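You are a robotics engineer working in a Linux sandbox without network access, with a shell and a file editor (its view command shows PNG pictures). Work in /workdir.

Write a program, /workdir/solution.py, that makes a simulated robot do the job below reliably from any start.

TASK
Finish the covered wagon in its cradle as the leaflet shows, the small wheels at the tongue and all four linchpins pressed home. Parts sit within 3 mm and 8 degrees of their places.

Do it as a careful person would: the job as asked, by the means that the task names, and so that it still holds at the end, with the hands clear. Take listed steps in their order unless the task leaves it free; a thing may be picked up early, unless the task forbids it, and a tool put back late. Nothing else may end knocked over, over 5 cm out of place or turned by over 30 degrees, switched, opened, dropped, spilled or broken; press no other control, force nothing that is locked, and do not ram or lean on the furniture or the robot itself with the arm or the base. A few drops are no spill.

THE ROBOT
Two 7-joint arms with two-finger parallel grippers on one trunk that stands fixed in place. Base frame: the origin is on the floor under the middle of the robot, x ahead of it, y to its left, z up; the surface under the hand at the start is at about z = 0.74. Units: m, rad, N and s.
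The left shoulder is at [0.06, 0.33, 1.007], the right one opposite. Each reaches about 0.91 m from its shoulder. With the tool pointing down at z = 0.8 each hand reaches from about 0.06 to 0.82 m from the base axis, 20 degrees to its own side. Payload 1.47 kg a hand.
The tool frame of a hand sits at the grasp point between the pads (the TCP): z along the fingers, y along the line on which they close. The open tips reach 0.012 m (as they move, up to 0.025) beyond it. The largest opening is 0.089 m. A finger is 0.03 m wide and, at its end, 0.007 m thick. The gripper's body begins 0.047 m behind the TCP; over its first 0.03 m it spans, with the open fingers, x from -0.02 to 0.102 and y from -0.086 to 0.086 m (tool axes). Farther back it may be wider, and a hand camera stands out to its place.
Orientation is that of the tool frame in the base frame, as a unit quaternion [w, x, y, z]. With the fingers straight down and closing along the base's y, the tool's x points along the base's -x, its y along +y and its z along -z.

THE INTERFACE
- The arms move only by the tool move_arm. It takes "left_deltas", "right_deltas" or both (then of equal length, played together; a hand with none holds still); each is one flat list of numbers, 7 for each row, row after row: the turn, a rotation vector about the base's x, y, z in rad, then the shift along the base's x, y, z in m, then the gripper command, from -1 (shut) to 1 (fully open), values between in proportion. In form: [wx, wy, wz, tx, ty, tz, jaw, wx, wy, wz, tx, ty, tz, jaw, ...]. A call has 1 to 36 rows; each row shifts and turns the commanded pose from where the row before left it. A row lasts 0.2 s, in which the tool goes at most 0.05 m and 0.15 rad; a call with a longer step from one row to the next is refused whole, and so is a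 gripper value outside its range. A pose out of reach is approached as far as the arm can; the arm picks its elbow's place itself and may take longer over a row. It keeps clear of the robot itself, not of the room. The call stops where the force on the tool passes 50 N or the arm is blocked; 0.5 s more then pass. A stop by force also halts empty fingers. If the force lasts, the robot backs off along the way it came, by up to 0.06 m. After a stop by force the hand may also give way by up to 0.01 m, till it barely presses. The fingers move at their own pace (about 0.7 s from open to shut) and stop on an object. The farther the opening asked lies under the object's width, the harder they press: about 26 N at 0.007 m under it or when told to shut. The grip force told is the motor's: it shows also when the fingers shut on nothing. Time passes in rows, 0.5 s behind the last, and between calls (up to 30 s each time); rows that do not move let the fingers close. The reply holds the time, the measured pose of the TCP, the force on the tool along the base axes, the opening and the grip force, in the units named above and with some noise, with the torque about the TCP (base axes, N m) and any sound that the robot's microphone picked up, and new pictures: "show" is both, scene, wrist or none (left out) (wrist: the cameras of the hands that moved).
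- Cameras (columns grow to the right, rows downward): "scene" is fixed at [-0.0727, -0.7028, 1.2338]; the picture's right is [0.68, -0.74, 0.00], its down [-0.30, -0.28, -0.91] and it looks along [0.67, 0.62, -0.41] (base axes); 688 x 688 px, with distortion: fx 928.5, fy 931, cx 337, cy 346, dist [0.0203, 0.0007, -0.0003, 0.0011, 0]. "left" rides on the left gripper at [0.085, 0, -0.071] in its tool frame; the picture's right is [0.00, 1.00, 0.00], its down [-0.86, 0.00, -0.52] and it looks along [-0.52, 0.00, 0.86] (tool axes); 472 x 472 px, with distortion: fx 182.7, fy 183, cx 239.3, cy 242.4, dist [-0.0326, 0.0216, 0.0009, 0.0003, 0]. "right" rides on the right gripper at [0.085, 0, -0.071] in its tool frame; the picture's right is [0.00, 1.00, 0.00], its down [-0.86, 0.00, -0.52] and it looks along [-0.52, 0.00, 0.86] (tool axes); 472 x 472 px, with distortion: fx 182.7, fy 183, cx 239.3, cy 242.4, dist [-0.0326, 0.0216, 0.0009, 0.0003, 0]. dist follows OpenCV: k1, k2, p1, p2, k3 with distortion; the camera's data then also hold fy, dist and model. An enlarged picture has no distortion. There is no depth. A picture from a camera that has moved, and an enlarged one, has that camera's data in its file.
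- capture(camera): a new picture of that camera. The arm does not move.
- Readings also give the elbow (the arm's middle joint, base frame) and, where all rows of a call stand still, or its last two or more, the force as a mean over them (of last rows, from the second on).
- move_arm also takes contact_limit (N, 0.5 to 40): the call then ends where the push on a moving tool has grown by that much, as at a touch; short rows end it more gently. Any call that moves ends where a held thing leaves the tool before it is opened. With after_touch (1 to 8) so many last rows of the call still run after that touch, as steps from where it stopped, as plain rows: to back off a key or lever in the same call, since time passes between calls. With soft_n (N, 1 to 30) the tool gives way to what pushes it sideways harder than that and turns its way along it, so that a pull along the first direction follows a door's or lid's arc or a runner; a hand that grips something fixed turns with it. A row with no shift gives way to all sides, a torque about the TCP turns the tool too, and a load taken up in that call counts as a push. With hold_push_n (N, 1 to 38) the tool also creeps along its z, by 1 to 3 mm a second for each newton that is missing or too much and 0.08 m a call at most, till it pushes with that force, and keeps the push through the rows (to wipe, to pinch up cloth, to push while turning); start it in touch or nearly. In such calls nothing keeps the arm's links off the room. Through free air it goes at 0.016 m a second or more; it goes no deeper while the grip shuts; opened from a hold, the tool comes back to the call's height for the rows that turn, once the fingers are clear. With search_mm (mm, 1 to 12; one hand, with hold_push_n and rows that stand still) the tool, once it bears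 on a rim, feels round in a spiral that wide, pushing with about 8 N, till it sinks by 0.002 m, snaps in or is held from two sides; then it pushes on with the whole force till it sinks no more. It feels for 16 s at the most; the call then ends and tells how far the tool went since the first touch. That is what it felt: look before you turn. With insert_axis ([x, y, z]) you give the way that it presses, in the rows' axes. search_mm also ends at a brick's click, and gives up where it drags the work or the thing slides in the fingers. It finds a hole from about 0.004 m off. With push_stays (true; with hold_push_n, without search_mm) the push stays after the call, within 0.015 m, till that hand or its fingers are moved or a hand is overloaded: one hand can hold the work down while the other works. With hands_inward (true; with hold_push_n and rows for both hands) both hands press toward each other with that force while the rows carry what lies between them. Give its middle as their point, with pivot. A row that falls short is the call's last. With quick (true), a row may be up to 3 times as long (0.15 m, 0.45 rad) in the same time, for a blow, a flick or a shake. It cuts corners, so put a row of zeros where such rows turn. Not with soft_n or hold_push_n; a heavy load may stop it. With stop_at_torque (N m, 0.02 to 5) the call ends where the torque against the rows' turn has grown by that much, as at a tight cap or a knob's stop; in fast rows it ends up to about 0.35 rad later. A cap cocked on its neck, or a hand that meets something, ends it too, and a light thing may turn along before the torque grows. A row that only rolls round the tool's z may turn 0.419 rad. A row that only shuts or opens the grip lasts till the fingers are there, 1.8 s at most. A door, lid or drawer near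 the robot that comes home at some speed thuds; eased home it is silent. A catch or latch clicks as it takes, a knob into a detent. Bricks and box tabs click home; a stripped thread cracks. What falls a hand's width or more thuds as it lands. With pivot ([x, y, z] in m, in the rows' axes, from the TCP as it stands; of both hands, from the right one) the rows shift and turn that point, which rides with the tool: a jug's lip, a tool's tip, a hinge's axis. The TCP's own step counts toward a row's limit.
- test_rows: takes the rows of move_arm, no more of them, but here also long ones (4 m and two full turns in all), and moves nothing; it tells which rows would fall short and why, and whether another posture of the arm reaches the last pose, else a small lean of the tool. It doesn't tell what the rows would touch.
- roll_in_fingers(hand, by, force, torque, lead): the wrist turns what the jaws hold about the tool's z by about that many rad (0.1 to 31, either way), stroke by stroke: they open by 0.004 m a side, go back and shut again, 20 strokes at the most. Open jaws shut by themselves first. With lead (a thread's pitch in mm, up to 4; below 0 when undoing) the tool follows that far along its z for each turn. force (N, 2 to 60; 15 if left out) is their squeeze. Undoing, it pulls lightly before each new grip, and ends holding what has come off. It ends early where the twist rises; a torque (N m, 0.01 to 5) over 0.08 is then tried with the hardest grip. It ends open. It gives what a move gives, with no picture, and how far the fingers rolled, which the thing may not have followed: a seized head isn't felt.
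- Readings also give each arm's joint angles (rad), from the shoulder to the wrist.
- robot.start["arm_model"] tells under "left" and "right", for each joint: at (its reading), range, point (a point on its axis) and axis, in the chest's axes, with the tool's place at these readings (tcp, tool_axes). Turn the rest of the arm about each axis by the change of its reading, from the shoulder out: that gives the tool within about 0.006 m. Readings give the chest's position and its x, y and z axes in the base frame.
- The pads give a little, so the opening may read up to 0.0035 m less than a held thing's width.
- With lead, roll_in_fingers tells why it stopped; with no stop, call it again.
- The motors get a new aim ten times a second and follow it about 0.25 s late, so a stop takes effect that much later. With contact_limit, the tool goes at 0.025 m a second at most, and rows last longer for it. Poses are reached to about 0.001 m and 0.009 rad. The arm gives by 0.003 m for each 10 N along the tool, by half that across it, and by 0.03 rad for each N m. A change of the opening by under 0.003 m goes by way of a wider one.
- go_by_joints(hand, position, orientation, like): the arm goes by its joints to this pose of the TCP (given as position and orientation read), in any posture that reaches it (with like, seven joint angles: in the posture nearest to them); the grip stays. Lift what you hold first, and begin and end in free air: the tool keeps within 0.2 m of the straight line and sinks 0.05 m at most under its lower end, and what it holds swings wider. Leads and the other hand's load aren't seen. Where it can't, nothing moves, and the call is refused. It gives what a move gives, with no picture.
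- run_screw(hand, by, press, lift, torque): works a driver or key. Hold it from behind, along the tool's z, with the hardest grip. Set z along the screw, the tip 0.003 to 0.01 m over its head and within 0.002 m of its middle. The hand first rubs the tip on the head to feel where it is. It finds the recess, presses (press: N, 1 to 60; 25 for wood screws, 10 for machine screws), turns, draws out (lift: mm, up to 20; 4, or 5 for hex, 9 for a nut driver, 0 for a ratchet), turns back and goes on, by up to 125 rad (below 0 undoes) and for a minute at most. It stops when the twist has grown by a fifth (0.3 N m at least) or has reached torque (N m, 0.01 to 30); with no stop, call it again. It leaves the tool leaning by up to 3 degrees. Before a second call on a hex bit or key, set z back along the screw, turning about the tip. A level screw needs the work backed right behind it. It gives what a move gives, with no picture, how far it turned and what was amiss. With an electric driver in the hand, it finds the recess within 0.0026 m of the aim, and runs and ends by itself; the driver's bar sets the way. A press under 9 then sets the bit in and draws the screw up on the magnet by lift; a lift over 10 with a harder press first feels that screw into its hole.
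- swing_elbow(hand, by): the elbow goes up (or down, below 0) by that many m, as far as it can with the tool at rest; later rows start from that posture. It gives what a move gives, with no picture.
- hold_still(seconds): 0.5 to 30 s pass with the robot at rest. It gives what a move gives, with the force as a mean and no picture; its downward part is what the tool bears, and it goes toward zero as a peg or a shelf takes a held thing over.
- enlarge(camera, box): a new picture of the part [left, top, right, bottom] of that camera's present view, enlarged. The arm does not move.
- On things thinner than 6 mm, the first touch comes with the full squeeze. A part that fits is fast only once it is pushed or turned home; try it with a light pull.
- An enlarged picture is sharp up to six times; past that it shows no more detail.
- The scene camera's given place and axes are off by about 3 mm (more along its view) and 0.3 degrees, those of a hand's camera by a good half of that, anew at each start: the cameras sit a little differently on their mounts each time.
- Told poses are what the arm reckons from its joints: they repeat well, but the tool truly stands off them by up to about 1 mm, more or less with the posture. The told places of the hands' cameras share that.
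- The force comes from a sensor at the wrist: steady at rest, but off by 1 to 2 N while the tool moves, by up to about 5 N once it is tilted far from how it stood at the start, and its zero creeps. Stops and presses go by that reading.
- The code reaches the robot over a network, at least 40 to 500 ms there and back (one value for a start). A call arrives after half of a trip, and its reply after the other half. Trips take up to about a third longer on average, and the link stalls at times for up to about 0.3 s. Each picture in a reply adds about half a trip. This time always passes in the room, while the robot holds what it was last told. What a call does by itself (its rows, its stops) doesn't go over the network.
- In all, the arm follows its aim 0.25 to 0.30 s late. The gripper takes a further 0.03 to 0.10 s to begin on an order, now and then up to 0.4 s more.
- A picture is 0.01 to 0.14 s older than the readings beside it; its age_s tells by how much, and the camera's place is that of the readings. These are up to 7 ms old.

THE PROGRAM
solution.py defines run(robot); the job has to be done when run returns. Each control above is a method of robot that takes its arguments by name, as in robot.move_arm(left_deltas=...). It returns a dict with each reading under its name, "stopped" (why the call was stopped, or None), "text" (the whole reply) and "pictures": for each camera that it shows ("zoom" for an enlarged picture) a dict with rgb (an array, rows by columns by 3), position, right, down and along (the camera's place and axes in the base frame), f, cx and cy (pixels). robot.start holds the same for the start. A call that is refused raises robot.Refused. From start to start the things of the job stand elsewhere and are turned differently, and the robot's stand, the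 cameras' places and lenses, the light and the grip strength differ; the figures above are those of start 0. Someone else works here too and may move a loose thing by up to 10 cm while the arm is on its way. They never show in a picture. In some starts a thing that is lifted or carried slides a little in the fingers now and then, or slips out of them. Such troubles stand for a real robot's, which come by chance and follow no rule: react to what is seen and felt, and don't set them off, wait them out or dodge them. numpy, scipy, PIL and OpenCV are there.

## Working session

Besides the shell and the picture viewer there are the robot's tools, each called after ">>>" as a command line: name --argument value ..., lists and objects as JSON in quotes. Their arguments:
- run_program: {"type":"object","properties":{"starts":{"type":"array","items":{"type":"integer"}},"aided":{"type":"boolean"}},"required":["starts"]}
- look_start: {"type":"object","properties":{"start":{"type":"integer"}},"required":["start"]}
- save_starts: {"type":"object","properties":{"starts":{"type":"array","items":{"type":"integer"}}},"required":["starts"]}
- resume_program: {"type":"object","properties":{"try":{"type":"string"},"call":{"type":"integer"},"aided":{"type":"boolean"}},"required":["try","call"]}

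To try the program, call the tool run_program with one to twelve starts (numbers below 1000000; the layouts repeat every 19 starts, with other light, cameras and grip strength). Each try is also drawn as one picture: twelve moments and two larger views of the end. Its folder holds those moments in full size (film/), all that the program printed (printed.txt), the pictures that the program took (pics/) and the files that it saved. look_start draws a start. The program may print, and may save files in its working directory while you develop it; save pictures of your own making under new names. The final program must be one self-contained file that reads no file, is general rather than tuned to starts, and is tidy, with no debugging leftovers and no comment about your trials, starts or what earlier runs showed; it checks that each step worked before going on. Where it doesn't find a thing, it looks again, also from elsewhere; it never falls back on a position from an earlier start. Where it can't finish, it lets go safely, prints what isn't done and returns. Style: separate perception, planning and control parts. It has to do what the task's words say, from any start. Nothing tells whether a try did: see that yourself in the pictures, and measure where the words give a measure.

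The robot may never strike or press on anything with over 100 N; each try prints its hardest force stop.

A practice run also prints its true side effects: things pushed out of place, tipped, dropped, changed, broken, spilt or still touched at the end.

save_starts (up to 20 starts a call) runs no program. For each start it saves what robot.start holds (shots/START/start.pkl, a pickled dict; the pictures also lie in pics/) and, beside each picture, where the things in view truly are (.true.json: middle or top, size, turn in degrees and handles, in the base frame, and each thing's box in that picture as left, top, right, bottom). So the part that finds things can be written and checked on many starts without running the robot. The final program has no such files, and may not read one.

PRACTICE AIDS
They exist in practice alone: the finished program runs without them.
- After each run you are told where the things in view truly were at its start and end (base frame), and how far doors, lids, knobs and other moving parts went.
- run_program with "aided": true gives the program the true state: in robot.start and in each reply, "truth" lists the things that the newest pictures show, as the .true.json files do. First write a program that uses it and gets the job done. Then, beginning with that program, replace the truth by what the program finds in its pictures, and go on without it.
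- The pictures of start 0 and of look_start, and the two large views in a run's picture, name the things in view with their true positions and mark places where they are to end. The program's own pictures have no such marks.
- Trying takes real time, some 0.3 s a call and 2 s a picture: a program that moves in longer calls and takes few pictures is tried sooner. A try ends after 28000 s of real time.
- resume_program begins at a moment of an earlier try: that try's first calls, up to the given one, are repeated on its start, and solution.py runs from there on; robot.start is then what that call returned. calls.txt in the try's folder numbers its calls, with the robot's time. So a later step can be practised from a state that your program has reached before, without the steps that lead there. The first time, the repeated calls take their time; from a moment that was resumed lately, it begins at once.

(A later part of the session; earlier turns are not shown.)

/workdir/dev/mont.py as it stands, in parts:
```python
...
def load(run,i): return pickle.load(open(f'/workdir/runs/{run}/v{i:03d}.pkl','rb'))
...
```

View /tmp/m.png

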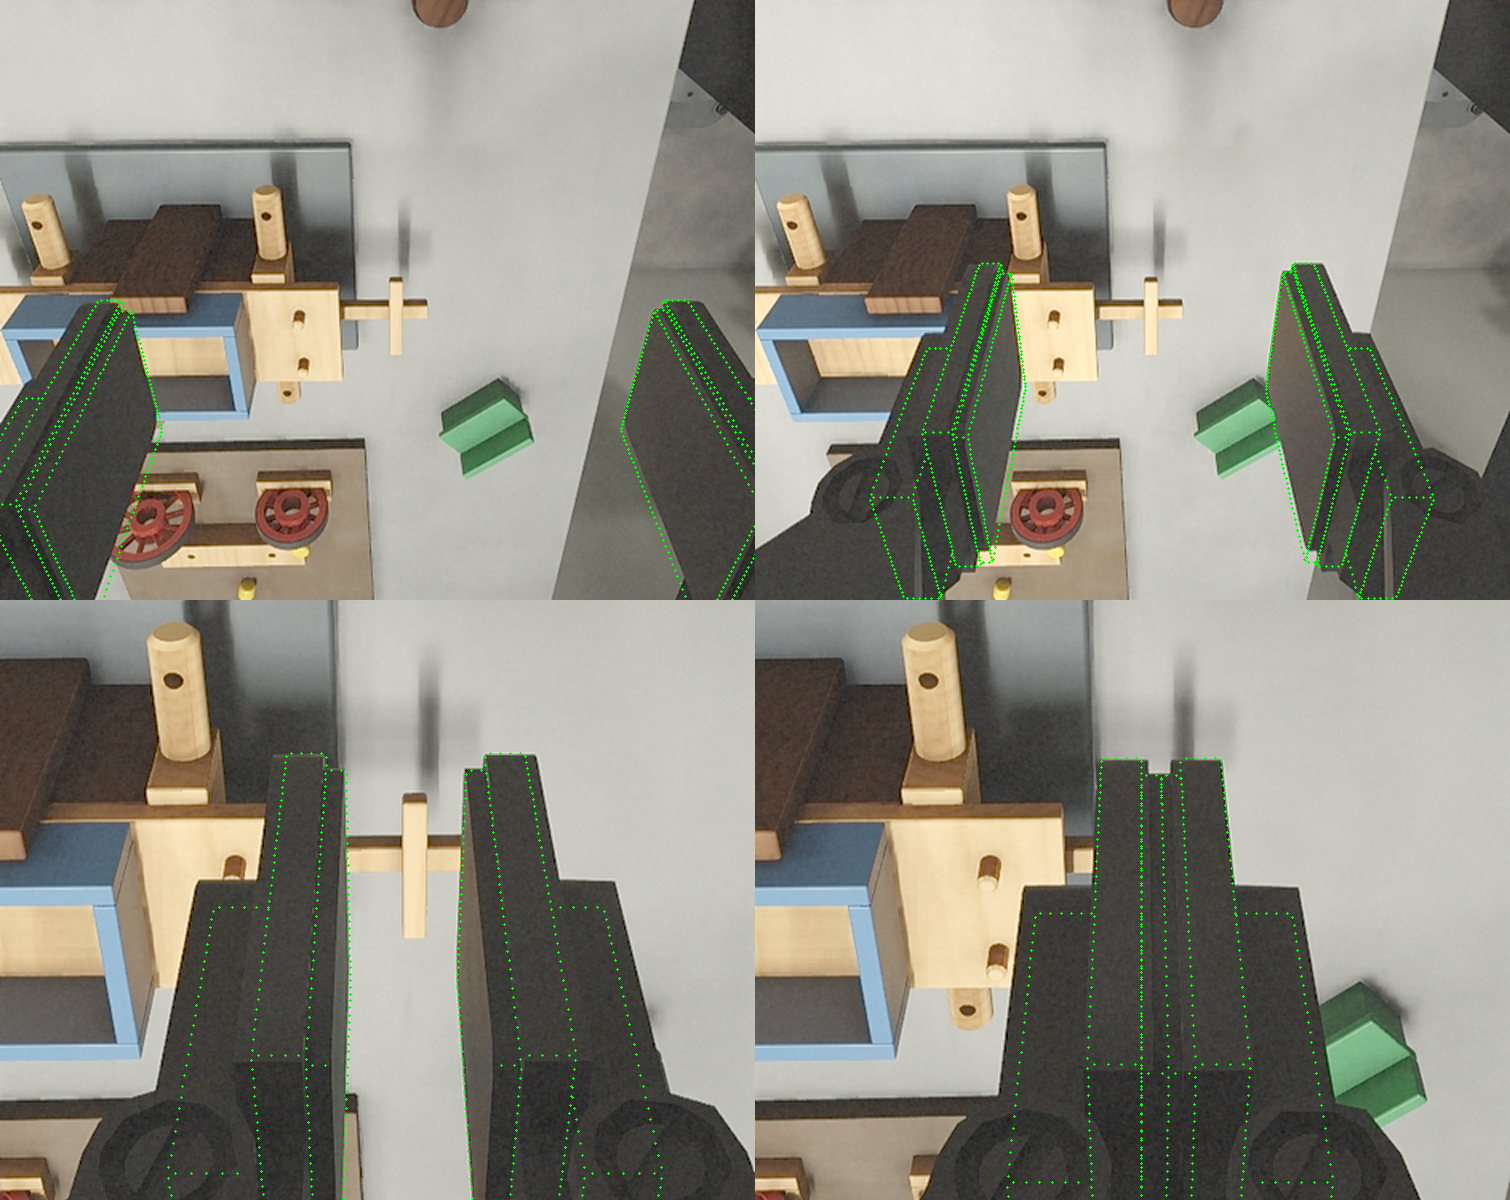

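```bash
cd /workdir; ls; ls src dev runs; cat src/a_geometry.py
```

```text
dev
dump.py
pics
runs
shots
solution.py
src
start0
dev:
C0.pkl
e1.py
e2.py
e3.py
e4.py
e5.py
kin0.py
m_finger.py
m_finger2.py
m_parts.py
m_wagon.py
meas.py
mont.py
topview.py
tri.py
xlib.py

runs:
002_start0
003_start0
004_start0
005_start0
005_start12
005_start3
005_start4
006_start0
007_start0

src:
a_geometry.py
"""Assembles the covered wagon in its cradle, in the order of the leaflet.

The file has five parts: geometry, the model of the kit, perception, planning and control.
Lengths are in metres; the drawings of the kit are in millimetres.
"""
import itertools

import cv2
import numpy as np
from scipy.optimize import least_squares
from scipy.spatial import ConvexHull
from scipy.spatial.transform import Rotation

MM = 0.001
DEG = np.pi / 180
EX, EY, EZ = np.eye(3)


# ======================================================================================
# Geometry
# ======================================================================================

def unit(v):
    v = np.asarray(v, float)
    return v / np.maximum(np.linalg.norm(v, axis=-1, keepdims=True), 1e-12)


def frame(rotation=None, position=(0, 0, 0)):
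    pose = np.eye(4)
    if rotation is not None:
        pose[:3, :3] = rotation
    pose[:3, 3] = position
    return pose


def shift(vector):
    return frame(None, vector)


def turn(rotation_vector):
    return frame(Rotation.from_rotvec(rotation_vector).as_matrix())


def turn_about(point, rotation_vector):
    return shift(point) @ turn(rotation_vector) @ shift(-np.asarray(point))


def inverse(pose):
    return frame(pose[:3, :3].T, -pose[:3, :3].T @ pose[:3, 3])


def apply(pose, points):
    return np.asarray(points) @ pose[:3, :3].T + pose[:3, 3]


def rotation_between(a, b):
    """Rotation vector, in base axes, that takes pose a to pose b."""
    return Rotation.from_matrix(b[:3, :3] @ a[:3, :3].T).as_rotvec()


def swing(a, b):
    """Shortest rotation vector that takes direction a to direction b."""
    axis = np.cross(a, b)
    return unit(axis) * np.arctan2(np.linalg.norm(axis), np.dot(a, b))


def angle(a, b):
    return float(np.arccos(np.clip(unit(a) @ unit(b), -1, 1)))


def distance(a, b):
    return float(np.linalg.norm(np.subtract(a, b)))


def box(x, y, z):
    """Corners of a block, from its ranges in millimetres."""
    return np.array(list(itertools.product(x, y, z)), float) * MM


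def lathe(profile, axis=2, at=(0, 0, 0), sides=32):
    """Corners of a turned piece, from (radius, height) pairs in millimetres."""
    a = np.arange(sides) * 2 * np.pi / sides
    rings = [np.c_[r * np.cos(a), r * np.sin(a), np.full(sides, h)] for r, h in profile]
    return (np.roll(np.vstack(rings), axis - 2, axis=1) + at) * MM


def ring(radius, at, normal, squeeze=1.0, sides=32):
    """A round line on a flat face: the rim of a hole or a change of colour."""
    normal = np.asarray(normal, float)
    points = lathe([(radius, 0)], int(np.argmax(np.abs(normal))), sides=sides) * [squeeze, 1, 1]
    return np.vstack([points, points[:1]]) + np.multiply(at, MM), np.tile(normal, (sides + 1, 1))


class Shape:
    """Convex solids and lines on them, sampled along every edge that a camera could see."""

    def __init__(self, solids, lines=(), blanks=(), spacing=0.001):
        self.solids = list(solids) + list(blanks)
        self.corners = np.vstack(self.solids)
        self.planes = []
        edges = []
        for index, corners in enumerate(self.solids):
            hull = ConvexHull(corners)
            self.planes.append(np.unique(hull.equations.round(7), axis=0))
            if index < len(solids):
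                edges += self._hull_edges(hull)
        for points, normals in lines:
            edges += [(points[k], points[k + 1], normals[k], normals[k], True) for k in range(len(points) - 1)]
        start, end, face_a, face_b, sharp = (np.array(column) for column in zip(*edges))
        length = np.linalg.norm(end - start, axis=1)
        count = np.maximum(1, np.round(length / spacing)).astype(int)
        edge = np.repeat(np.arange(len(count)), count)
        part = np.concatenate([(np.arange(n) + 0.5) / n for n in count])[:, None]
        self.points = start[edge] * (1 - part) + end[edge] * part
        self.tangents = unit(end - start)[edge]
        self.face_a, self.face_b, self.sharp = face_a[edge], face_b[edge], sharp[edge]
        self.weights = (length / count / spacing)[edge]
        self.bounds = [(c.mean(0), np.linalg.norm(c - c.mean(0), axis=1).max()) for c in self.solids]
        self.middle = (self.corners.min(0) + self.corners.max(0)) / 2
        self.radius = np.linalg.norm(self.corners - self.middle, axis=1).max()

    @staticmethod
    def _hull_edges(hull):
        normals = hull.equations[:, :3]
        edges = []
        for face, (corners, others) in enumerate(zip(hull.simplices, hull.neighbors)):
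            for k, other in enumerate(others):
                cosine = normals[face] @ normals[other]
                if other > face and cosine < 1 - 1e-7:
                    a, b = hull.points[np.delete(corners, k)]
                    edges.append((a, b, normals[face], normals[other], cosine < np.cos(50 * DEG)))
        return edges

    def hides(self, points, eye, slack=0.0003):
        """Which of the points lie behind or in this shape as seen from the eye (all in its frame)."""
        hidden = np.zeros(len(points), bool)
        rays = eye - points
        squares = np.maximum((rays ** 2).sum(1), 1e-12)
        for planes, (centre, radius) in zip(self.planes, self.bounds):
            along = np.clip(((centre - points) * rays).sum(1) / squares, 0, 1)
            near = ~hidden & (((points + along[:, None] * rays - centre) ** 2).sum(1) < radius ** 2)
            if near.any():
                height = points[near] @ planes[:, :3].T + planes[:, 3] + slack
                rate = rays[near] @ planes[:, :3].T
                crossing = -height / np.where(np.abs(rate) < 1e-12, 1e-12, rate)
                enter = np.where(rate < 0, crossing, 0).max(1).clip(0)
                leave = np.where(rate >= 0, crossing, 1).min(1).clip(None, 1)
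                hidden[near] = enter < leave
        return hidden

    def edges_seen(self, eye):
        """Indices of the edge samples that show from the eye, given in the shape's frame."""
        view = unit(eye - self.points)
        a, b = (self.face_a * view).sum(1), (self.face_b * view).sum(1)
        chosen = np.flatnonzero(((a > 0) != (b > 0)) | (self.sharp & (np.minimum(a, b) > 0.12)))
        return chosen[~self.hides(self.points[chosen], eye, 0.0001)]

    def gap(self, points):
        """A lower bound of each point's distance from the shape, negative inside it."""
        return np.min([(points @ p[:, :3].T + p[:, 3]).max(-1) for p in self.planes], axis=0)
```

```bash
cd /workdir/dev; cat xlib.py kin0.py; cat mont.py; cat meas.py
```

```text
import numpy as np, pickle, os, time
from scipy.spatial.transform import Rotation as Rot
np.set_printoptions(precision=4,suppress=True,linewidth=160)
DOWN=np.diag([-1.,1.,-1.])
def Rz(a): return Rot.from_rotvec([0,0,a]).as_matrix()
def Ry(a): return Rot.from_rotvec([0,a,0]).as_matrix()
def Rx(a): return Rot.from_rotvec([a,0,0]).as_matrix()
D=np.radians
def tip(w): return 0.012+np.sqrt(0.055**2-(w/2-0.009)**2)-0.04204
class X:
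    def __init__(s,robot):
        s.r=robot; s.last=robot.start; s.n=0
        s.jaw={h:(robot.start[h+'_grip_width']/0.0889*2-1 if robot.start[h+'_finger_force']<3 else -1) for h in('left','right')}
        s.jaw={h:float(np.clip(v,-1,1)) for h,v in s.jaw.items()}
        s.pics=[]
    def pose(s,h):
        q=s.last[h+'_orientation']
        return np.array(s.last[h+'_position']),Rot.from_quat([q[1],q[2],q[3],q[0]]).as_matrix()
    def up(s,r):
        if 'left_position' in r: s.last=r
        return r
    def say(s,h,tag=''):
        r=s.last;p,R=s.pose(h)
        ex=[l for l in r['text'].split('\n') if not l.startswith(('left_','right_','chest','time_s','left joints','right joints','stops so','stopped'))]
        print(tag,((p-[0.55,-0.035,0.74])*1000).round(1),'F',r[h+'_force'],'T',r[h+'_torque'],'w',r[h+'_grip_width'],r[h+'_finger_force'],r['stopped'],ex)
    def go(s,h,p=None,R=None,w=None,step=0.045,still=0,**kw):
        p0,R0=s.pose(h)
        if p is None:p=p0
        if R is None:R=R0
        if w is not None: s.jaw[h]=float(np.clip(w/0.0889*2-1,-1,1))
        rv=Rot.from_matrix(R@R0.T).as_rotvec(); d=np.array(p)-p0
        n=int(max(1,np.ceil(np.linalg.norm(d)/step),np.ceil(np.linalg.norm(rv)/0.14)))
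        rows=[list(rv/n)+list(d/n)+[s.jaw[h]]]*n+[[0]*6+[s.jaw[h]]]*still
        for i in range(0,len(rows),36):
            r=s.up(s.r.move_arm(**{h+'_deltas':[float(v) for row in rows[i:i+36] for v in row]},**kw))
            if r['stopped']: print('STOP',r['stopped']);break
        return r
    def by(s,h,d,n=1,still=0,**kw):
        rows=[[0,0,0]+list(np.array(d)/n)+[s.jaw[h]]]*n+[[0]*6+[s.jaw[h]]]*still
        return s.up(s.r.move_arm(**{h+'_deltas':[float(v) for row in rows for v in row]},**kw))
    def grip(s,h,w):
        s.jaw[h]=float(np.clip(w/0.0889*2-1,-1,1))
        return s.by(h,[0,0,0])
    def camera(s,h):
        if h=='scene':
            c=s.r.start['pictures'].get('scene') or s.scene
            return c
        c=dict(s.r.start['pictures'].get(h) or dict(f=182.7,cx=239.3,cy=242.4))
        p,R=s.pose(h)
        c.update(position=p+R@[0.085,0,-0.071],right=R@[0,1,0],down=R@[-.856,0,-.517],along=R@[-.517,0,.856])
        return c
    def zoom(s,h,pt,size,tag=''):
        c=s.camera(h); d=np.array(pt)-c['position']; z=d@c['along']
        u=c['f']*(d@c['right'])/z+c['cx']; v=c['f']*(d@c['down'])/z+c['cy']; r=c['f']*size/z/2
        W=688 if h=='scene' else 472
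        r=min(r,W/2-1); u=np.clip(u,r,W-r); v=np.clip(v,r,W-r)
        o=s.r.enlarge(camera=h,box=[int(u-r),int(v-r),int(u+r),int(v+r)])
        z=o['pictures']['zoom']; s.keep(z,h,tag,o); return z
    def snap(s,h,tag=''):
        o=s.r.capture(camera=h); s.keep(o['pictures'][h],h,tag,o)
    def keep(s,z,h,tag,o):
        z=dict(z); z.update(hand=h,tag=tag,truth=o.get('truth'),pose=s.pose(h) if h!='scene' else None)
        pickle.dump(z,open(f'v{s.n:03d}.pkl','wb')); print('pic',s.n,tag,z['f']); s.n+=1
    def view(s,h,pt,yaw,lean=0,dist=0.17,off=12):
        R=Rz(D(yaw))@Ry(D(-lean))@DOWN
        a=D(31-off); ray=R@np.array([-np.sin(a),0,np.cos(a)])
        cam=np.array(pt)-ray*dist
        p=cam-R@[0.085,0,-0.071]
        s.go(h,p,R); return p
def things(r,name): return [t for t in r['truth'] if t['name']==name]
class Kin:
    def __init__(s,start,h):
        m=start['arm_model'][h]; C=np.array(start['chest position'])
        s.at=np.array(m['at']); s.pt=np.array(m['point'])+C; s.ax=np.array(m['axis']); s.ax/=np.linalg.norm(s.ax,axis=1)[:,None]
        s.tcp=np.array(m['tcp'])+C; s.R=Rot.from_matrix(np.array(m['tool_axes']).T).as_matrix(); s.lim=np.array(m['range']); s.side=1 if h=='left' else -1
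    def fk(s,q):
        R=np.eye(3);t=np.zeros(3);P=[];A=[]
        for i in range(7):
            P.append(R@s.pt[i]+t);A.append(R@s.ax[i])
            Q=Rot.from_rotvec(s.ax[i]*(q[i]-s.at[i])).as_matrix()
            t=t+R@(s.pt[i]-Q@s.pt[i]);R=R@Q
        return R@s.tcp+t,R@s.R,np.array(P),np.array(A)
    def swivel(s,q):
        p,R,P,A=s.fk(q);u=P[4]-P[0];u/=np.linalg.norm(u);e=P[3]-P[0];e-=u*(e@u)
        up=np.array([0,0,1.])-u*u[2];up/=np.linalg.norm(up);out=np.cross(up,u)*s.side
        return np.arctan2(e@out,e@up)
    def ik(s,p,R,sw,q0):
        q=np.array(q0,float)
        def err(q):
            a,B,_,_=s.fk(q);return np.r_[p-a,Rot.from_matrix(R@B.T).as_rotvec()*0.3,(sw-s.swivel(q))*0.1]
        for i in range(100):
            e=err(q)
            if np.abs(e).max()<1e-5:break
            J=np.array([(e-err(q+1e-5*np.eye(7)[k]))/1e-5 for k in range(7)]).T
            d=np.linalg.solve(J.T@J+1e-5*np.eye(7),J.T@e);q+=d*min(1,0.3/np.abs(d).max())
        return q,np.abs(e).max()
def quat(R):
    q=Rot.from_matrix(R).as_quat();return [float(q[3]),float(q[0]),float(q[1]),float(q[2])]
def joints(x,h,p,R,sw=0,j7=None):
    if not hasattr(x,'K'): x.K={k:Kin(x.r.start,k) for k in('left','right')}
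    K=x.K[h];p=np.array(p,float)
    az=np.arctan2(p[1]-K.pt[0][1],p[0]-K.pt[0][0])*-K.side
    best=None
    for s7 in(-2,0,2):
        q,e=K.ik(p,R,sw,[az,0.1,0,1.8,0,1.3,s7]);q[6]=(q[6]+np.pi)%(2*np.pi)-np.pi
        if best is None or e<best[1]:best=q,e
        if e<1e-4:break
    q,e=best
    if e>1e-3 or abs(q[6])>2.9: print('IK bad',q,e);return False
    try: r=x.up(x.r.go_by_joints(hand=h,position=list(map(float,p)),orientation=quat(R),like=list(map(float,q))))
    except x.r.Refused as e: print('REF',e);return False
    if r['stopped']:print('STOP',r['stopped'])
    return True
def view(x,h,pt,yaw,lean=0,dist=0.17,off=12):
    R=Rz(D(yaw))@Ry(D(-lean))@DOWN
    a=D(31-off); ray=R@np.array([-np.sin(a),0,np.cos(a)])
    p=np.array(pt)-ray*dist-R@[0.085,0,-0.071]
    x.go(h,x.pose(h)[0]*[1,1,0]+[0,0,0.99]) if x.pose(h)[0][2]<0.98 else 0
    if not joints(x,h,[p[0],p[1],max(p[2],0.98)],R): return False
    x.go(h,p,R); x.by(h,[0,0,0],2);return True
import sys,pickle,cv2,numpy as np
def load(run,i): return pickle.load(open(f'/workdir/runs/{run}/v{i:03d}.pkl','rb'))
def mont(ims,cols,out='/tmp/m.png',size=472):
    ims=[cv2.resize(i,(size,size),interpolation=cv2.INTER_AREA if i.shape[0]>size else cv2.INTER_CUBIC) for i in ims]
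    while len(ims)%cols: ims.append(ims[0]*0)
    cv2.imwrite(out,np.vstack([np.hstack(ims[i:i+cols]) for i in range(0,len(ims),cols)])[:,:,::-1])
if __name__=='__main__':
    run=sys.argv[1];cols=int(sys.argv[2]);ims=[]
    for i in sys.argv[3:]:
        im=load(run,int(i))['rgb'].copy(); cv2.putText(im,i,(4,16),0,0.6,(255,0,255),2); ims.append(im)
    mont(ims,cols)
import sys; exec(open('/workdir/src/a_geometry.py').read())
from mont import load,mont
np.set_printoptions(precision=2,suppress=True,linewidth=170)
class V:
    def __init__(s,c):
        s.rgb=c['rgb'];s.f=c['f'];s.c=np.array([c['cx'],c['cy']]);R=Rotation.from_matrix(np.array([c['right'],c['down'],c['along']]).T).as_matrix();s.T=frame(R,c['position'])
        s.im=cv2.GaussianBlur(np.sqrt(s.rgb.astype('f4')+4),(0,0),0.8)
    def proj(s,P,T=None):
        q=apply(inverse(s.T if T is None else T),P);return q[:,:2]/q[:,2:]*s.f+s.c
def search(v,uv,n,R,sig):
    S=np.arange(-R-1,R+1.01,0.5);t=np.c_[-n[:,1],n[:,0]];pr=0
    for k in(-2,0,2):
        g=uv[:,None]+S[None,:,None]*n[:,None]+k*t[:,None]
        pr=pr+cv2.remap(v.im,g[...,0].astype('f4'),g[...,1].astype('f4'),cv2.INTER_LINEAR,borderMode=cv2.BORDER_REPLICATE)/3
    E=np.linalg.norm(pr[:,2:]-pr[:,:-2],axis=2);S=S[1:-1]
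    pk=(E[:,1:-1]>=E[:,:-2])&(E[:,1:-1]>E[:,2:])
    sc=np.where(pk,np.sqrt(E[:,1:-1])*np.exp(-0.5*(S[1:-1]/sig)**2),0);k=sc.argmax(1)+1;i=np.arange(len(k))
    a,b,c=E[i,k-1],E[i,k],E[i,k+1];off=0.25*(a-c)/np.minimum(a-2*b+c,-1e-9)
    return S[k]+off.clip(-.5,.5),np.where(sc.max(1)>0,b,0)
def measure(model,dims,views,poses,fixed=(),sched=(25,20,14,10,7,5,4,3,3,2,2),out='/tmp/m.png',cols=3,prior=1.5,warm=3,size=472):
    names=[k for k in dims if k not in fixed];d0=np.array([dims[k] for k in names],float);d=d0.copy()
    poses=[p.copy() for p in poses]
    def build(d): return model(**{**dims,**dict(zip(names,d))})
    def dpts(sh,d):
        so,li=build(d)[:2];A=np.vstack(so+[l[0] for l in li])
        J=[(np.vstack((lambda m:m[0]+[l[0] for l in m[1]])(build(d+0.01*e)))-A)/0.01 for e in np.eye(len(d))]
        from scipy.spatial import cKDTree
        out=np.zeros((len(d),len(sh.points),3))
        for i,(p,t) in enumerate(zip(sh.points,sh.tangents)):
            r=A-p;al=r@t;on=np.linalg.norm(r-al[:,None]*t,axis=1)<1e-7
            a=np.where(on&(al>0),al,9).argmin();b=np.where(on&(al<0),-al,9).argmin();w=al[a]/(al[a]-al[b])
            for k in range(len(d)):out[k,i]=J[k][a]*(1-w)+J[k][b]*w
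        return out
    for it,R in enumerate(sched):
        m=build(d);sh=Shape(*m);free=it>=warm and len(d)
        if free:DP=dpts(sh,d)
        N=len(d)+6*len(views);H=np.zeros((N,N));g=np.zeros(N);st=[]
        for j,(v,T) in enumerate(zip(views,poses)):
            idx=sh.edges_seen(apply(inverse(T),v.T[:3,3]));P=apply(T,sh.points[idx]);uv=v.proj(P)
            ok=(uv>3).all(1)&(uv<v.rgb.shape[0]-4).all(1);idx,P,uv=idx[ok],P[ok],uv[ok]
            t=unit(v.proj(P+1e-4*sh.tangents[idx]@T[:3,:3].T)-uv);n=np.c_[t[:,1],-t[:,0]]
            s,e=search(v,uv,n,R,R/1.5)
            G=np.stack([((v.proj(P+1e-6*a)-uv)*n).sum(1)/1e-6 for a in np.eye(3)],1);c=apply(T,sh.middle)
            J=np.zeros((len(P),N));J[:,len(d)+6*j:len(d)+6*j+6]=np.c_[G*MM,np.cross(P-c,G)*DEG]
            if free:J[:,:len(d)]=np.einsum('kni,ni->nk',DP[:,idx]@T[:3,:3].T,G)
            w=sh.weights[idx]*np.clip(e/0.3,0,1)/(1+(s/(R/3))**2);H+=J.T@(J*w[:,None]);g+=J.T@(w*s);st.append(np.median(np.abs(s)))
            if it==len(sched)-1:
                im=(255*(v.rgb/255.)**0.7).astype('u1')
                for p,q,ee in zip(uv,s,e):cv2.circle(im,(int(round(p[0])),int(round(p[1]))),1,(0,255,0) if abs(q)<1.2 and ee>0.1 else(255,0,255),-1)
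                v.show=im
        pr=np.r_[np.full(len(d),1/prior**2),np.tile([3,3,3,30,30,30],len(views))];g[:len(d)]-=(d-d0)/prior**2
        x=np.linalg.solve(H+np.diag(pr),g)
        if free:d+=x[:len(d)]
        for j in range(len(views)):
            y=x[len(d)+6*j:][:6];poses[j]=shift(y[:3]*MM)@turn_about(apply(poses[j],sh.middle),y[3:]*DEG)@poses[j]
    print({k:round(float(a),2) for k,a in zip(names,d)},np.array(st))
    mont([v.show for v in views],cols,out,size);return poses
```

```bash
cd /workdir; cat dev/m_wagon.py; cat dev/m_parts.py; cat dev/e4.py; cat dump.py; ls shots/0 shots/0/pics; python3 -c "
import pickle
s=pickle.load(open('shots/0/start.pkl','rb'))
print(s.keys()); print(s['arm_model']); print({k:v for k,v in s['pictures']['right'].items() if k!='rgb'})
"; python3 -c "import scipy,cv2,numpy;print(scipy.__version__,cv2.__version__,numpy.__version__)"; python3 --version
```

```text
from meas import *
def wagon(xf=-80,xr=98,hw=27,zd=68,td=6,bf=-40,br=52,zb=90,wall=5,af=-50,ar=45,zf=42,zr=47,ra=5.5,end=63,ch=1.5,yh=53,rh=2,bw=30,bh=7,bzf=60,bzr=60,pf=-63,pfy=14,pr=82,pry=14,rp=2.5,zp=76,cx=15,c0=27.5,cy=35,cz=82,kx=85,ky=65,kz=8,tz=48,tb=53,tx=-107,ty=22):
    s=[box((xf,xr),(-hw,hw),(zd-td,zd)),box((bf,br),(-hw,-hw+wall),(zd,zb)),box((bf,br),(hw-wall,hw),(zd,zb)),box((bf,bf+wall),(-hw+wall,hw-wall),(zd,zb)),box((br-wall,br),(-hw+wall,hw-wall),(zd,zb))];l=[]
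    for x,z,bz in((af,zf,bzf),(ar,zr,bzr)):
        s+=[lathe([(ra-ch,-end),(ra,-end+ch),(ra,end-ch),(ra-ch,end)],1,(x,0,z)),box((x-bh,x+bh),(-bw,bw),(z-6,bz))]
        for k in(-1,1):
            a=np.arange(17)*np.pi/8;dx=rh*np.cos(a);dz=np.sqrt(ra**2-dx**2)
            l.append((np.c_[x+dx,k*yh+rh*np.sin(a),z+dz]*MM,np.c_[dx,0*a,dz]/ra))
    for k in(-1,1):
        s+=[lathe([(rp,zd),(rp,zp-0.6),(rp-0.6,zp)],2,(pf,k*pfy,0),16),lathe([(rp,zd),(rp,zp-0.6),(rp-0.6,zp)],2,(pr,k*pry,0),16),box((-cx,cx),(k*c0,k*cy),(kz,cz))]
    s+=[box((-kx,kx),(-ky,ky),(0,kz)),box((-120,af),(-4,4),(tz-5,tz)),box((tx-3,tx+3),(-ty,ty),(tz,tb))]
    return s,l,[box((-38,38),(-27,27),(8,62))]
import inspect
def dims(f): return {k:v.default for k,v in inspect.signature(f).parameters.items()}
if __name__=='__main__':
    vs=[V(load('005_start0',i)) for i in(11,12,13,14,19,20,15,16,17,18)]+[V(load('003_start0',i)) for i in(1,2,3,6,14,15)]
    ps=measure(wagon,dims(wagon),vs,[shift([0.55,-0.035,0.74])]*len(vs),fixed=('xr','zb','end'),cols=4,size=380,sched=(25,20,14,12,12,10,10,8,7,5,4,3,3,2,2,2))
    for p in ps:print((p[:3,3]-[0.55,-0.035,0.74])*1000,rotation_between(np.eye(4),p)/DEG)
from meas import *
from m_wagon import dims
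def wheel(R=27.5,t=4,rh=10.5,hh=7,ro=6.3,ri=21.5,rt=26.5):
    return [lathe([(R,-t),(R,t)],sides=48),lathe([(rh,-hh),(rh,hh)])],[ring(r,(0,0,k*z),(0,0,k)) for k in(-1,1) for r,z in((ro,hh),(ri,t),(rt,t))]
def pin(r=6,top=27,hb=13,rs=1.9,tp=1.0,c=1.5,rr=1.8):
    return [lathe([(r,hb),(r,top-rr),(r-0.29*rr,top-0.29*rr),(r-rr,top)]),lathe([(tp,0),(rs,c),(rs,hb)],sides=16)],[]
def barrel(r0=9.5,r1=11,r2=11.3,h1=6,H=28,rb=11.5,b0=5.2,b1=6.8):
    return [lathe([(r0,0),(r1,h1),(r2,H/2),(r1,H-h1),(r0,H)]),lathe([(rb,b0),(rb,b1)]),lathe([(rb,H-b1),(rb,H-b0)])],[]
def seat(L=25,l=23,f=-12.5,b=12.5,bf=-10,bb=11,h1=16,h2=19,H=36,k=8.5,hx=14,hy=0,hr=3):
    return [box((-l,l),(bf,bb),(0,h1)),box((-L,L),(f,b),(h1,h2)),box((-L,L),(k,b),(h2,H))],[ring(hr,(s*hx,hy,0),(0,0,-1)) for s in(-1,1)]
def hood(L=46,w=27,z0=7,zs=33,H=60,pl=40.5,pw=21.5,rd=15,zd=33,a0=42.5,a1=39.5,b0=15,b1=12):
    a=np.linspace(0,np.pi,25);prof=np.vstack([[w,z0],np.c_[w*np.cos(a),zs+(H-zs)*np.sin(a)],[-w,z0]]);nr=np.vstack([[1,0],np.c_[np.cos(a),np.sin(a)],[-1,0]])
    sec=lambda y:np.c_[prof[:,0],np.full(len(prof),y),prof[:,1]]*MM
    return [np.vstack([sec(-L),sec(L)]),box((-pw,pw),(-pl,pl),(0,z0))],[ring(rd,(0,s*L,zd),(0,s,0),0.85) for s in(-1,1)]+[(sec(s*y),np.c_[nr[:,0],0*nr[:,0],nr[:,1]]) for s in(-1,1) for y in(a0,a1,b0,b1)]
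def corrected(run,i,d=(0,0,0)):
    v=V(load(run,i));v.T[:3,3]+=load(run,i)['pose'][1]@np.array(d)*MM;return v
dR=(2,0,-3);r='005_start0'
w=sys.argv[1]
if w=='wheel':
    T=lambda c,y:frame(None,c)@turn(EZ*y*DEG)@turn(EX*np.pi/2)
    measure(wheel,dims(wheel),[corrected(r,i,dR) for i in(0,1,2)],[T([0.572,-0.21,0.7765],0)]*3,fixed=('R',),out='/tmp/a0.png')
    measure(wheel,{**dims(wheel),'R':22.5,'ri':16.5,'rt':21.5},[corrected(r,i,dR) for i in(3,4,5)],[T([0.482,-0.21,0.7715],0)]*3,fixed=('R',),out='/tmp/a1.png')
    measure(barrel,dims(barrel),[corrected(r,i,dR) for i in(7,8)]+[V(load(r,33))],[shift([0.427,-0.171,0.74])]*3,fixed=('H',),out='/tmp/a2.png',prior=0.5)
    cv2.imwrite('/tmp/m.png',np.vstack([cv2.imread(f'/tmp/a{i}.png') for i in range(3)]))
if w=='rest':
    P=shift([0.557,0.275,0.755])@turn(EZ*-12*DEG)@turn(EY*np.pi/2)@shift([0,0,-0.0135])
    P2=shift([0.557,0.275,0.755])@turn(EZ*168*DEG)@turn(EY*np.pi/2)@shift([0,0,-0.0135])
    P=shift([0.557,0.275,0.755])@turn(EZ*-102*DEG)@turn(EY*np.pi/2)@shift([0,0,-0.0135])
    measure(pin,dims(pin),[corrected(r,6,dR),V(load(r,25)),V(load(r,26)),V(load(r,37))],[shift([0.632,-0.363,0.74]),P,P,shift([0.632,-0.363,0.74])],fixed=('top',),out='/tmp/a0.png',cols=4,size=380,prior=0.5,sched=(40,30,25,20,14,10,7,5,4,3,3,2,2),warm=5)
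    S=shift([0.391,0.085,0.74])@turn(EZ*42*DEG)
    S2=shift([0.3,0.311,0.753])@turn(EZ*77*DEG)@turn(EX*-86*DEG)@shift([0,0,-0.018])
    measure(seat,dims(seat),[V(load(r,i)) for i in(21,22,23,24,30)]+[V(load('005_start4',i)) for i in range(3)],[S]*5+[S2]*3,fixed=('L',),out='/tmp/a1.png',cols=4,size=380,sched=(30,25,20,14,12,10,10,7,5,4,3,3,2,2),warm=4)
    H=shift([0.375,-0.275,0.74])@turn(EZ*95*DEG)
    H2=shift([0.288,-0.348,0.767])@turn(EZ*3*DEG)@turn(EY*-90*DEG)@shift([0,0,-0.03])
    measure(hood,dims(hood),[corrected(r,i,dR) for i in(9,10)]+[V(load('005_start3',i)) for i in range(4)],[H]*2+[H2]*4,fixed=('L',),out='/tmp/a2.png',cols=6,size=254,sched=(25,20,14,12,10,10,7,5,4,3,3,2,2))
    cv2.imwrite('/tmp/m.png',np.vstack([cv2.imread(f'/tmp/a{i}.png')[:,:1520] for i in range(3)]))
def run(robot):
    x=X(robot);h='right'
    joints(x,'left',[0.3,0.3,1.1],Rz(D(60))@DOWN,D(-15))
    O=np.array([0.55,-0.035,0.74]);mm=0.001
    R=Rz(D(90))@DOWN
    def tr(name,near):
        r=robot.capture(camera='right');t=min(things(r,name),key=lambda t:np.linalg.norm(np.array(t['centre'])-near));print('   TRUTH',name,(np.array(t['centre'])-O)*1000,t['yaw'],t['tilt'])
    def exact(p,R):
        x.go(h,p,R);x.go(h,p,R,still=1)
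    for name,c,r,ax in(('small wagon wheel',[0.482,-0.21,0.7715],0.0225,[-50,0,45]),('large wagon wheel',[0.572,-0.21,0.7765],0.0275,[45,0,50])):
        off=np.array([0,-0.0115,tip(2*r)-0.007]);c=np.array(c)
        joints(x,h,c+off+[0,0,0.12],R);x.go(h,w=2*r+0.014,still=3)
        exact(c+off,R);x.grip(h,0);x.say(h,'grip')
        x.by(h,[0,0,0.03],3);x.say(h,'lift');x.zoom(h,c+[0,0,0.03],0.09,'held')
        x.by(h,[0,0,0.05],2)
        a=O+np.array(ax)*mm
        x.go(h,a+[0,-0.08,0.06]+off,R);exact(a+[0,-0.074,0]+off,R);x.zoom(h,a+[0,-0.06,0],0.11,'before')
        x.by(h,[0,0,0],3);x.say(h,'rest')
        for i in range(8):
            x.by(h,[0,0.0048,0],2,still=2,contact_limit=8);x.say(h,'in')
            if x.last['stopped']:break
        x.zoom(h,a+[0,-0.05,0],0.11,'on');tr(name,a)
        x.grip(h,2*r+0.006);x.say(h,'open');x.by(h,[0,-0.015,0],2);x.by(h,[0,0,0.08],3);tr(name,a);tr('wagon body',a)
    for c,ax in(([0.482,-0.289,0.749],[-50,-53.6,45]),([0.632,-0.363,0.74],[45,-53.6,50])):
        off=np.array([0,-0.008,0.017+tip(0.012)]);c=np.array(c)
        joints(x,h,c+off+[0,0,0.12],R);x.go(h,w=0.024,still=3)
        exact(c+off,R);x.grip(h,0);x.say(h,'grip')
        x.by(h,[0,0,0.04],3);x.say(h,'lift');x.zoom(h,c+[0,0,0.055],0.05,'held')
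        x.by(h,[0,0,0.07],2)
        a=O+np.array(ax)*mm
        x.go(h,a+[0,0,0.06]+off,R);exact(a+[0,0,0.008]+off,R);x.zoom(h,a+[0,0,0.01],0.06,'before')
        x.by(h,[0,0,0],3);x.say(h,'rest')
        for i in range(13):
            x.by(h,[0,0,-0.002],1,still=2,contact_limit=20);x.say(h,'in')
            if x.last['stopped'] or x.last['right_force'][2]>22:break
        x.zoom(h,a+[0,0,0.01],0.06,'on');tr('linchpin',a);tr('wagon body',a)
        x.grip(h,0.02);x.say(h,'open');x.by(h,[0,0,0.08],3);tr('linchpin',a)
    c=np.array([0.427,-0.171,0.74]);a=O+np.array([82,-14,68])*mm
    off=np.array([0,0,0.016+tip(0.023)])
    joints(x,h,c+off+[0,0,0.12],R);x.go(h,w=0.036,still=3)
    exact(c+off,R);x.grip(h,0);x.say(h,'grip')
    x.by(h,[0,0,0.13],4);x.go(h,a+[0,0,0.04]+off,R);exact(a+[0,0,0.01]+off,R);x.zoom(h,a+[0,0,0.015],0.07,'before');x.by(h,[0,0,0],3);x.say(h,'rest')
    for i in range(9):
        x.by(h,[0,0,-0.002],1,still=2,contact_limit=15);x.say(h,'in')
        if x.last['stopped'] or x.last['right_force'][2]>15:break
    x.zoom(h,a+[0,0,0.015],0.07,'on');tr('water barrel',a);x.grip(h,0.03);x.by(h,[0,0,0.08],3);tr('water barrel',a)
    c=np.array([0.375,-0.275,0.74]);a=O+np.array([6,0,81])*mm
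    off=np.array([0,0,0.018+tip(0.054)]);R1=Rz(D(-175))@DOWN;R2=Rz(D(-180))@DOWN
    joints(x,h,c+off+[0,0,0.12],R1);x.go(h,w=0.08,still=3)
    exact(c+off,R1);x.grip(h,0);x.say(h,'grip')
    x.by(h,[0,0,0.15],4);x.go(h,a+[0,0,0.06]+off,R2);exact(a+[0,0,0.011]+off,R2);x.snap(h,'before');x.by(h,[0,0,0],3);x.say(h,'rest')
    for i in range(9):
        x.by(h,[0,0,-0.002],1,still=2,contact_limit=15);x.say(h,'in')
        if x.last['stopped'] or x.last['right_force'][2]>15:break
    x.grip(h,0.07);x.by(h,[0,0,0.1],3);tr('wagon hood',a)
    x.go(h,[0.3,-0.25,1.1],R2)
import json,pickle,glob,sys
short={'small wagon wheel':'sw','large wagon wheel':'lw','linchpin':'pin','water barrel':'bar','wagon seat':'seat','wagon hood':'hood','wagon body':'body','wagon cradle':'cr','hood and wheel board':'bR','seat and wheel board':'bL'}
for s in range(7,19):
    d={}
    for c in ('scene','left','right'):
        for t in json.load(open(f'shots/{s}/pics/000_{c}.true.json'))['things']:
            if 'centre' in t: d[(t['name'],tuple(t['centre']))]=t
            else: d[(t['name'],())]=t
    st=pickle.load(open(f'shots/{s}/start.pkl','rb'))
    print('==',s,st['left_position'],st['right_position'],st['pictures']['scene']['position'])
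    o=[]
    for k in sorted(d):
        t=d[k]
        if t['name'] in short: o.append(f"{short[t['name']]} {' '.join(str(round(1000*v)) for v in t['centre'])} y{t['yaw']:.0f}"+(f" T{t['tilt']}" if t['tilt'] and 'wheel' not in t['name'] else ''))
        else: o.append(str(t)[:170])
    print('; '.join(o))
shots/0:
pics
start.pkl

shots/0/pics:
000_left.json
000_left.png
000_left.true.json
000_right.json
000_right.png
000_right.true.json
000_scene.json
000_scene.png
000_scene.true.json
dict_keys(['stopped', 'text', 'time_s', 'left_position', 'left_orientation', 'left_force', 'left_torque', 'left_grip_width', 'left_finger_force', 'left_joint angles', 'left_elbow', 'right_position', 'right_orientation', 'right_force', 'right_torque', 'right_grip_width', 'right_finger_force', 'right_joint angles', 'right_elbow', 'chest position', 'chest axes', 'pictures', 'arm_model'])
{'left': {'at': [0.96028, -0.53966, -0.33667, 2.10557, -0.16947, 1.55142, -2.46894], 'range': [[-3.05433, 3.05433], [-2.02458, 2.05949], [-3.05433, 3.05433], [-0.05236, 3.15905], [-3.05433, 3.05433], [-1.65806, 3.10669], [-3.05433, 3.05433]], 'point': [[0.06, 0.33, 0.0], [0.06, 0.33, 0.0], [-0.0263, 0.4534, 0.2514], [0.0123, 0.4285, 0.2768], [0.2896, 0.2247, 0.3464], [0.2896, 0.2247, 0.3464], [0.349, 0.1773, 0.2493]], 'axis': [[0.0, 0.0, -1.0], [0.8193, 0.5733, 0.0], [0.2946, -0.421, -0.8579], [0.6108, 0.7734, -0.1698], [-0.7825, 0.6224, 0.0199], [0.6225, 0.7826, -0.0011], [0.001, 0.0006, 1.0]], 'slides': [False, False, False, False, False, False, False], 'tcp': [0.3489, 0.1772, 0.0995], 'tool_axes': [[-1.0, -0.0008, 0.001], [-0.0008, 1.0, -0.0006], [-0.001, -0.0006, -1.0]]}, 'right': {'at': [1.47655, -0.35744, -0.89064, 2.05321, -0.28449, 1.32767, -2.45498], 'range': [[-3.05433, 3.05433], [-2.02458, 2.05949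], [-3.05433, 3.05433], [-0.05236, 3.15905], [-3.05433, 3.05433], [-1.65806, 3.10669], [-3.05433, 3.05433]], 'point': [[0.06, -0.33, 0.0], [0.06, -0.33, 0.0], [0.0503, -0.432, 0.2745], [0.0939, -0.4051, 0.286], [0.3784, -0.1995, 0.2762], [0.3784, -0.1995, 0.2762], [0.4372, -0.1512, 0.1793]], 'axis': [[0.0, 0.0, 1.0], [-0.9956, 0.0942, 0.0], [-0.033, -0.3483, 0.9368], [-0.5575, 0.7843, 0.272], [0.7501, 0.6163, -0.2396], [-0.635, 0.7726, -0.0006], [0.0013, 0.0003, -1.0]], 'slides': [False, False, False, False, False, False, False], 'tcp': [0.4374, -0.1511, 0.0295], 'tool_axes': [[-1.0, -0.0014, -0.0013], [-0.0014, 1.0, 0.0003], [0.0013, 0.0003, -1.0]]}}
{'position': array([ 0.3524, -0.1526,  1.1071]), 'right': array([-1.3e-03,  1.0e+00, -2.0e-04]), 'down': array([0.8553, 0.0012, 0.5183]), 'along': array([ 5.183e-01,  4.000e-04, -8.553e-01]), 'f': 182.7, 'cx': 239.3, 'cy': 242.4, 'fy': 183.0, 'dist': array([-0.0326,  0.0216,  0.0009,  0.0003,  0.    ]), 'model': 'radial', 'age_s': 0.126}
1.16.1 4.12.0 2.3.5
Python 3.13.15
```

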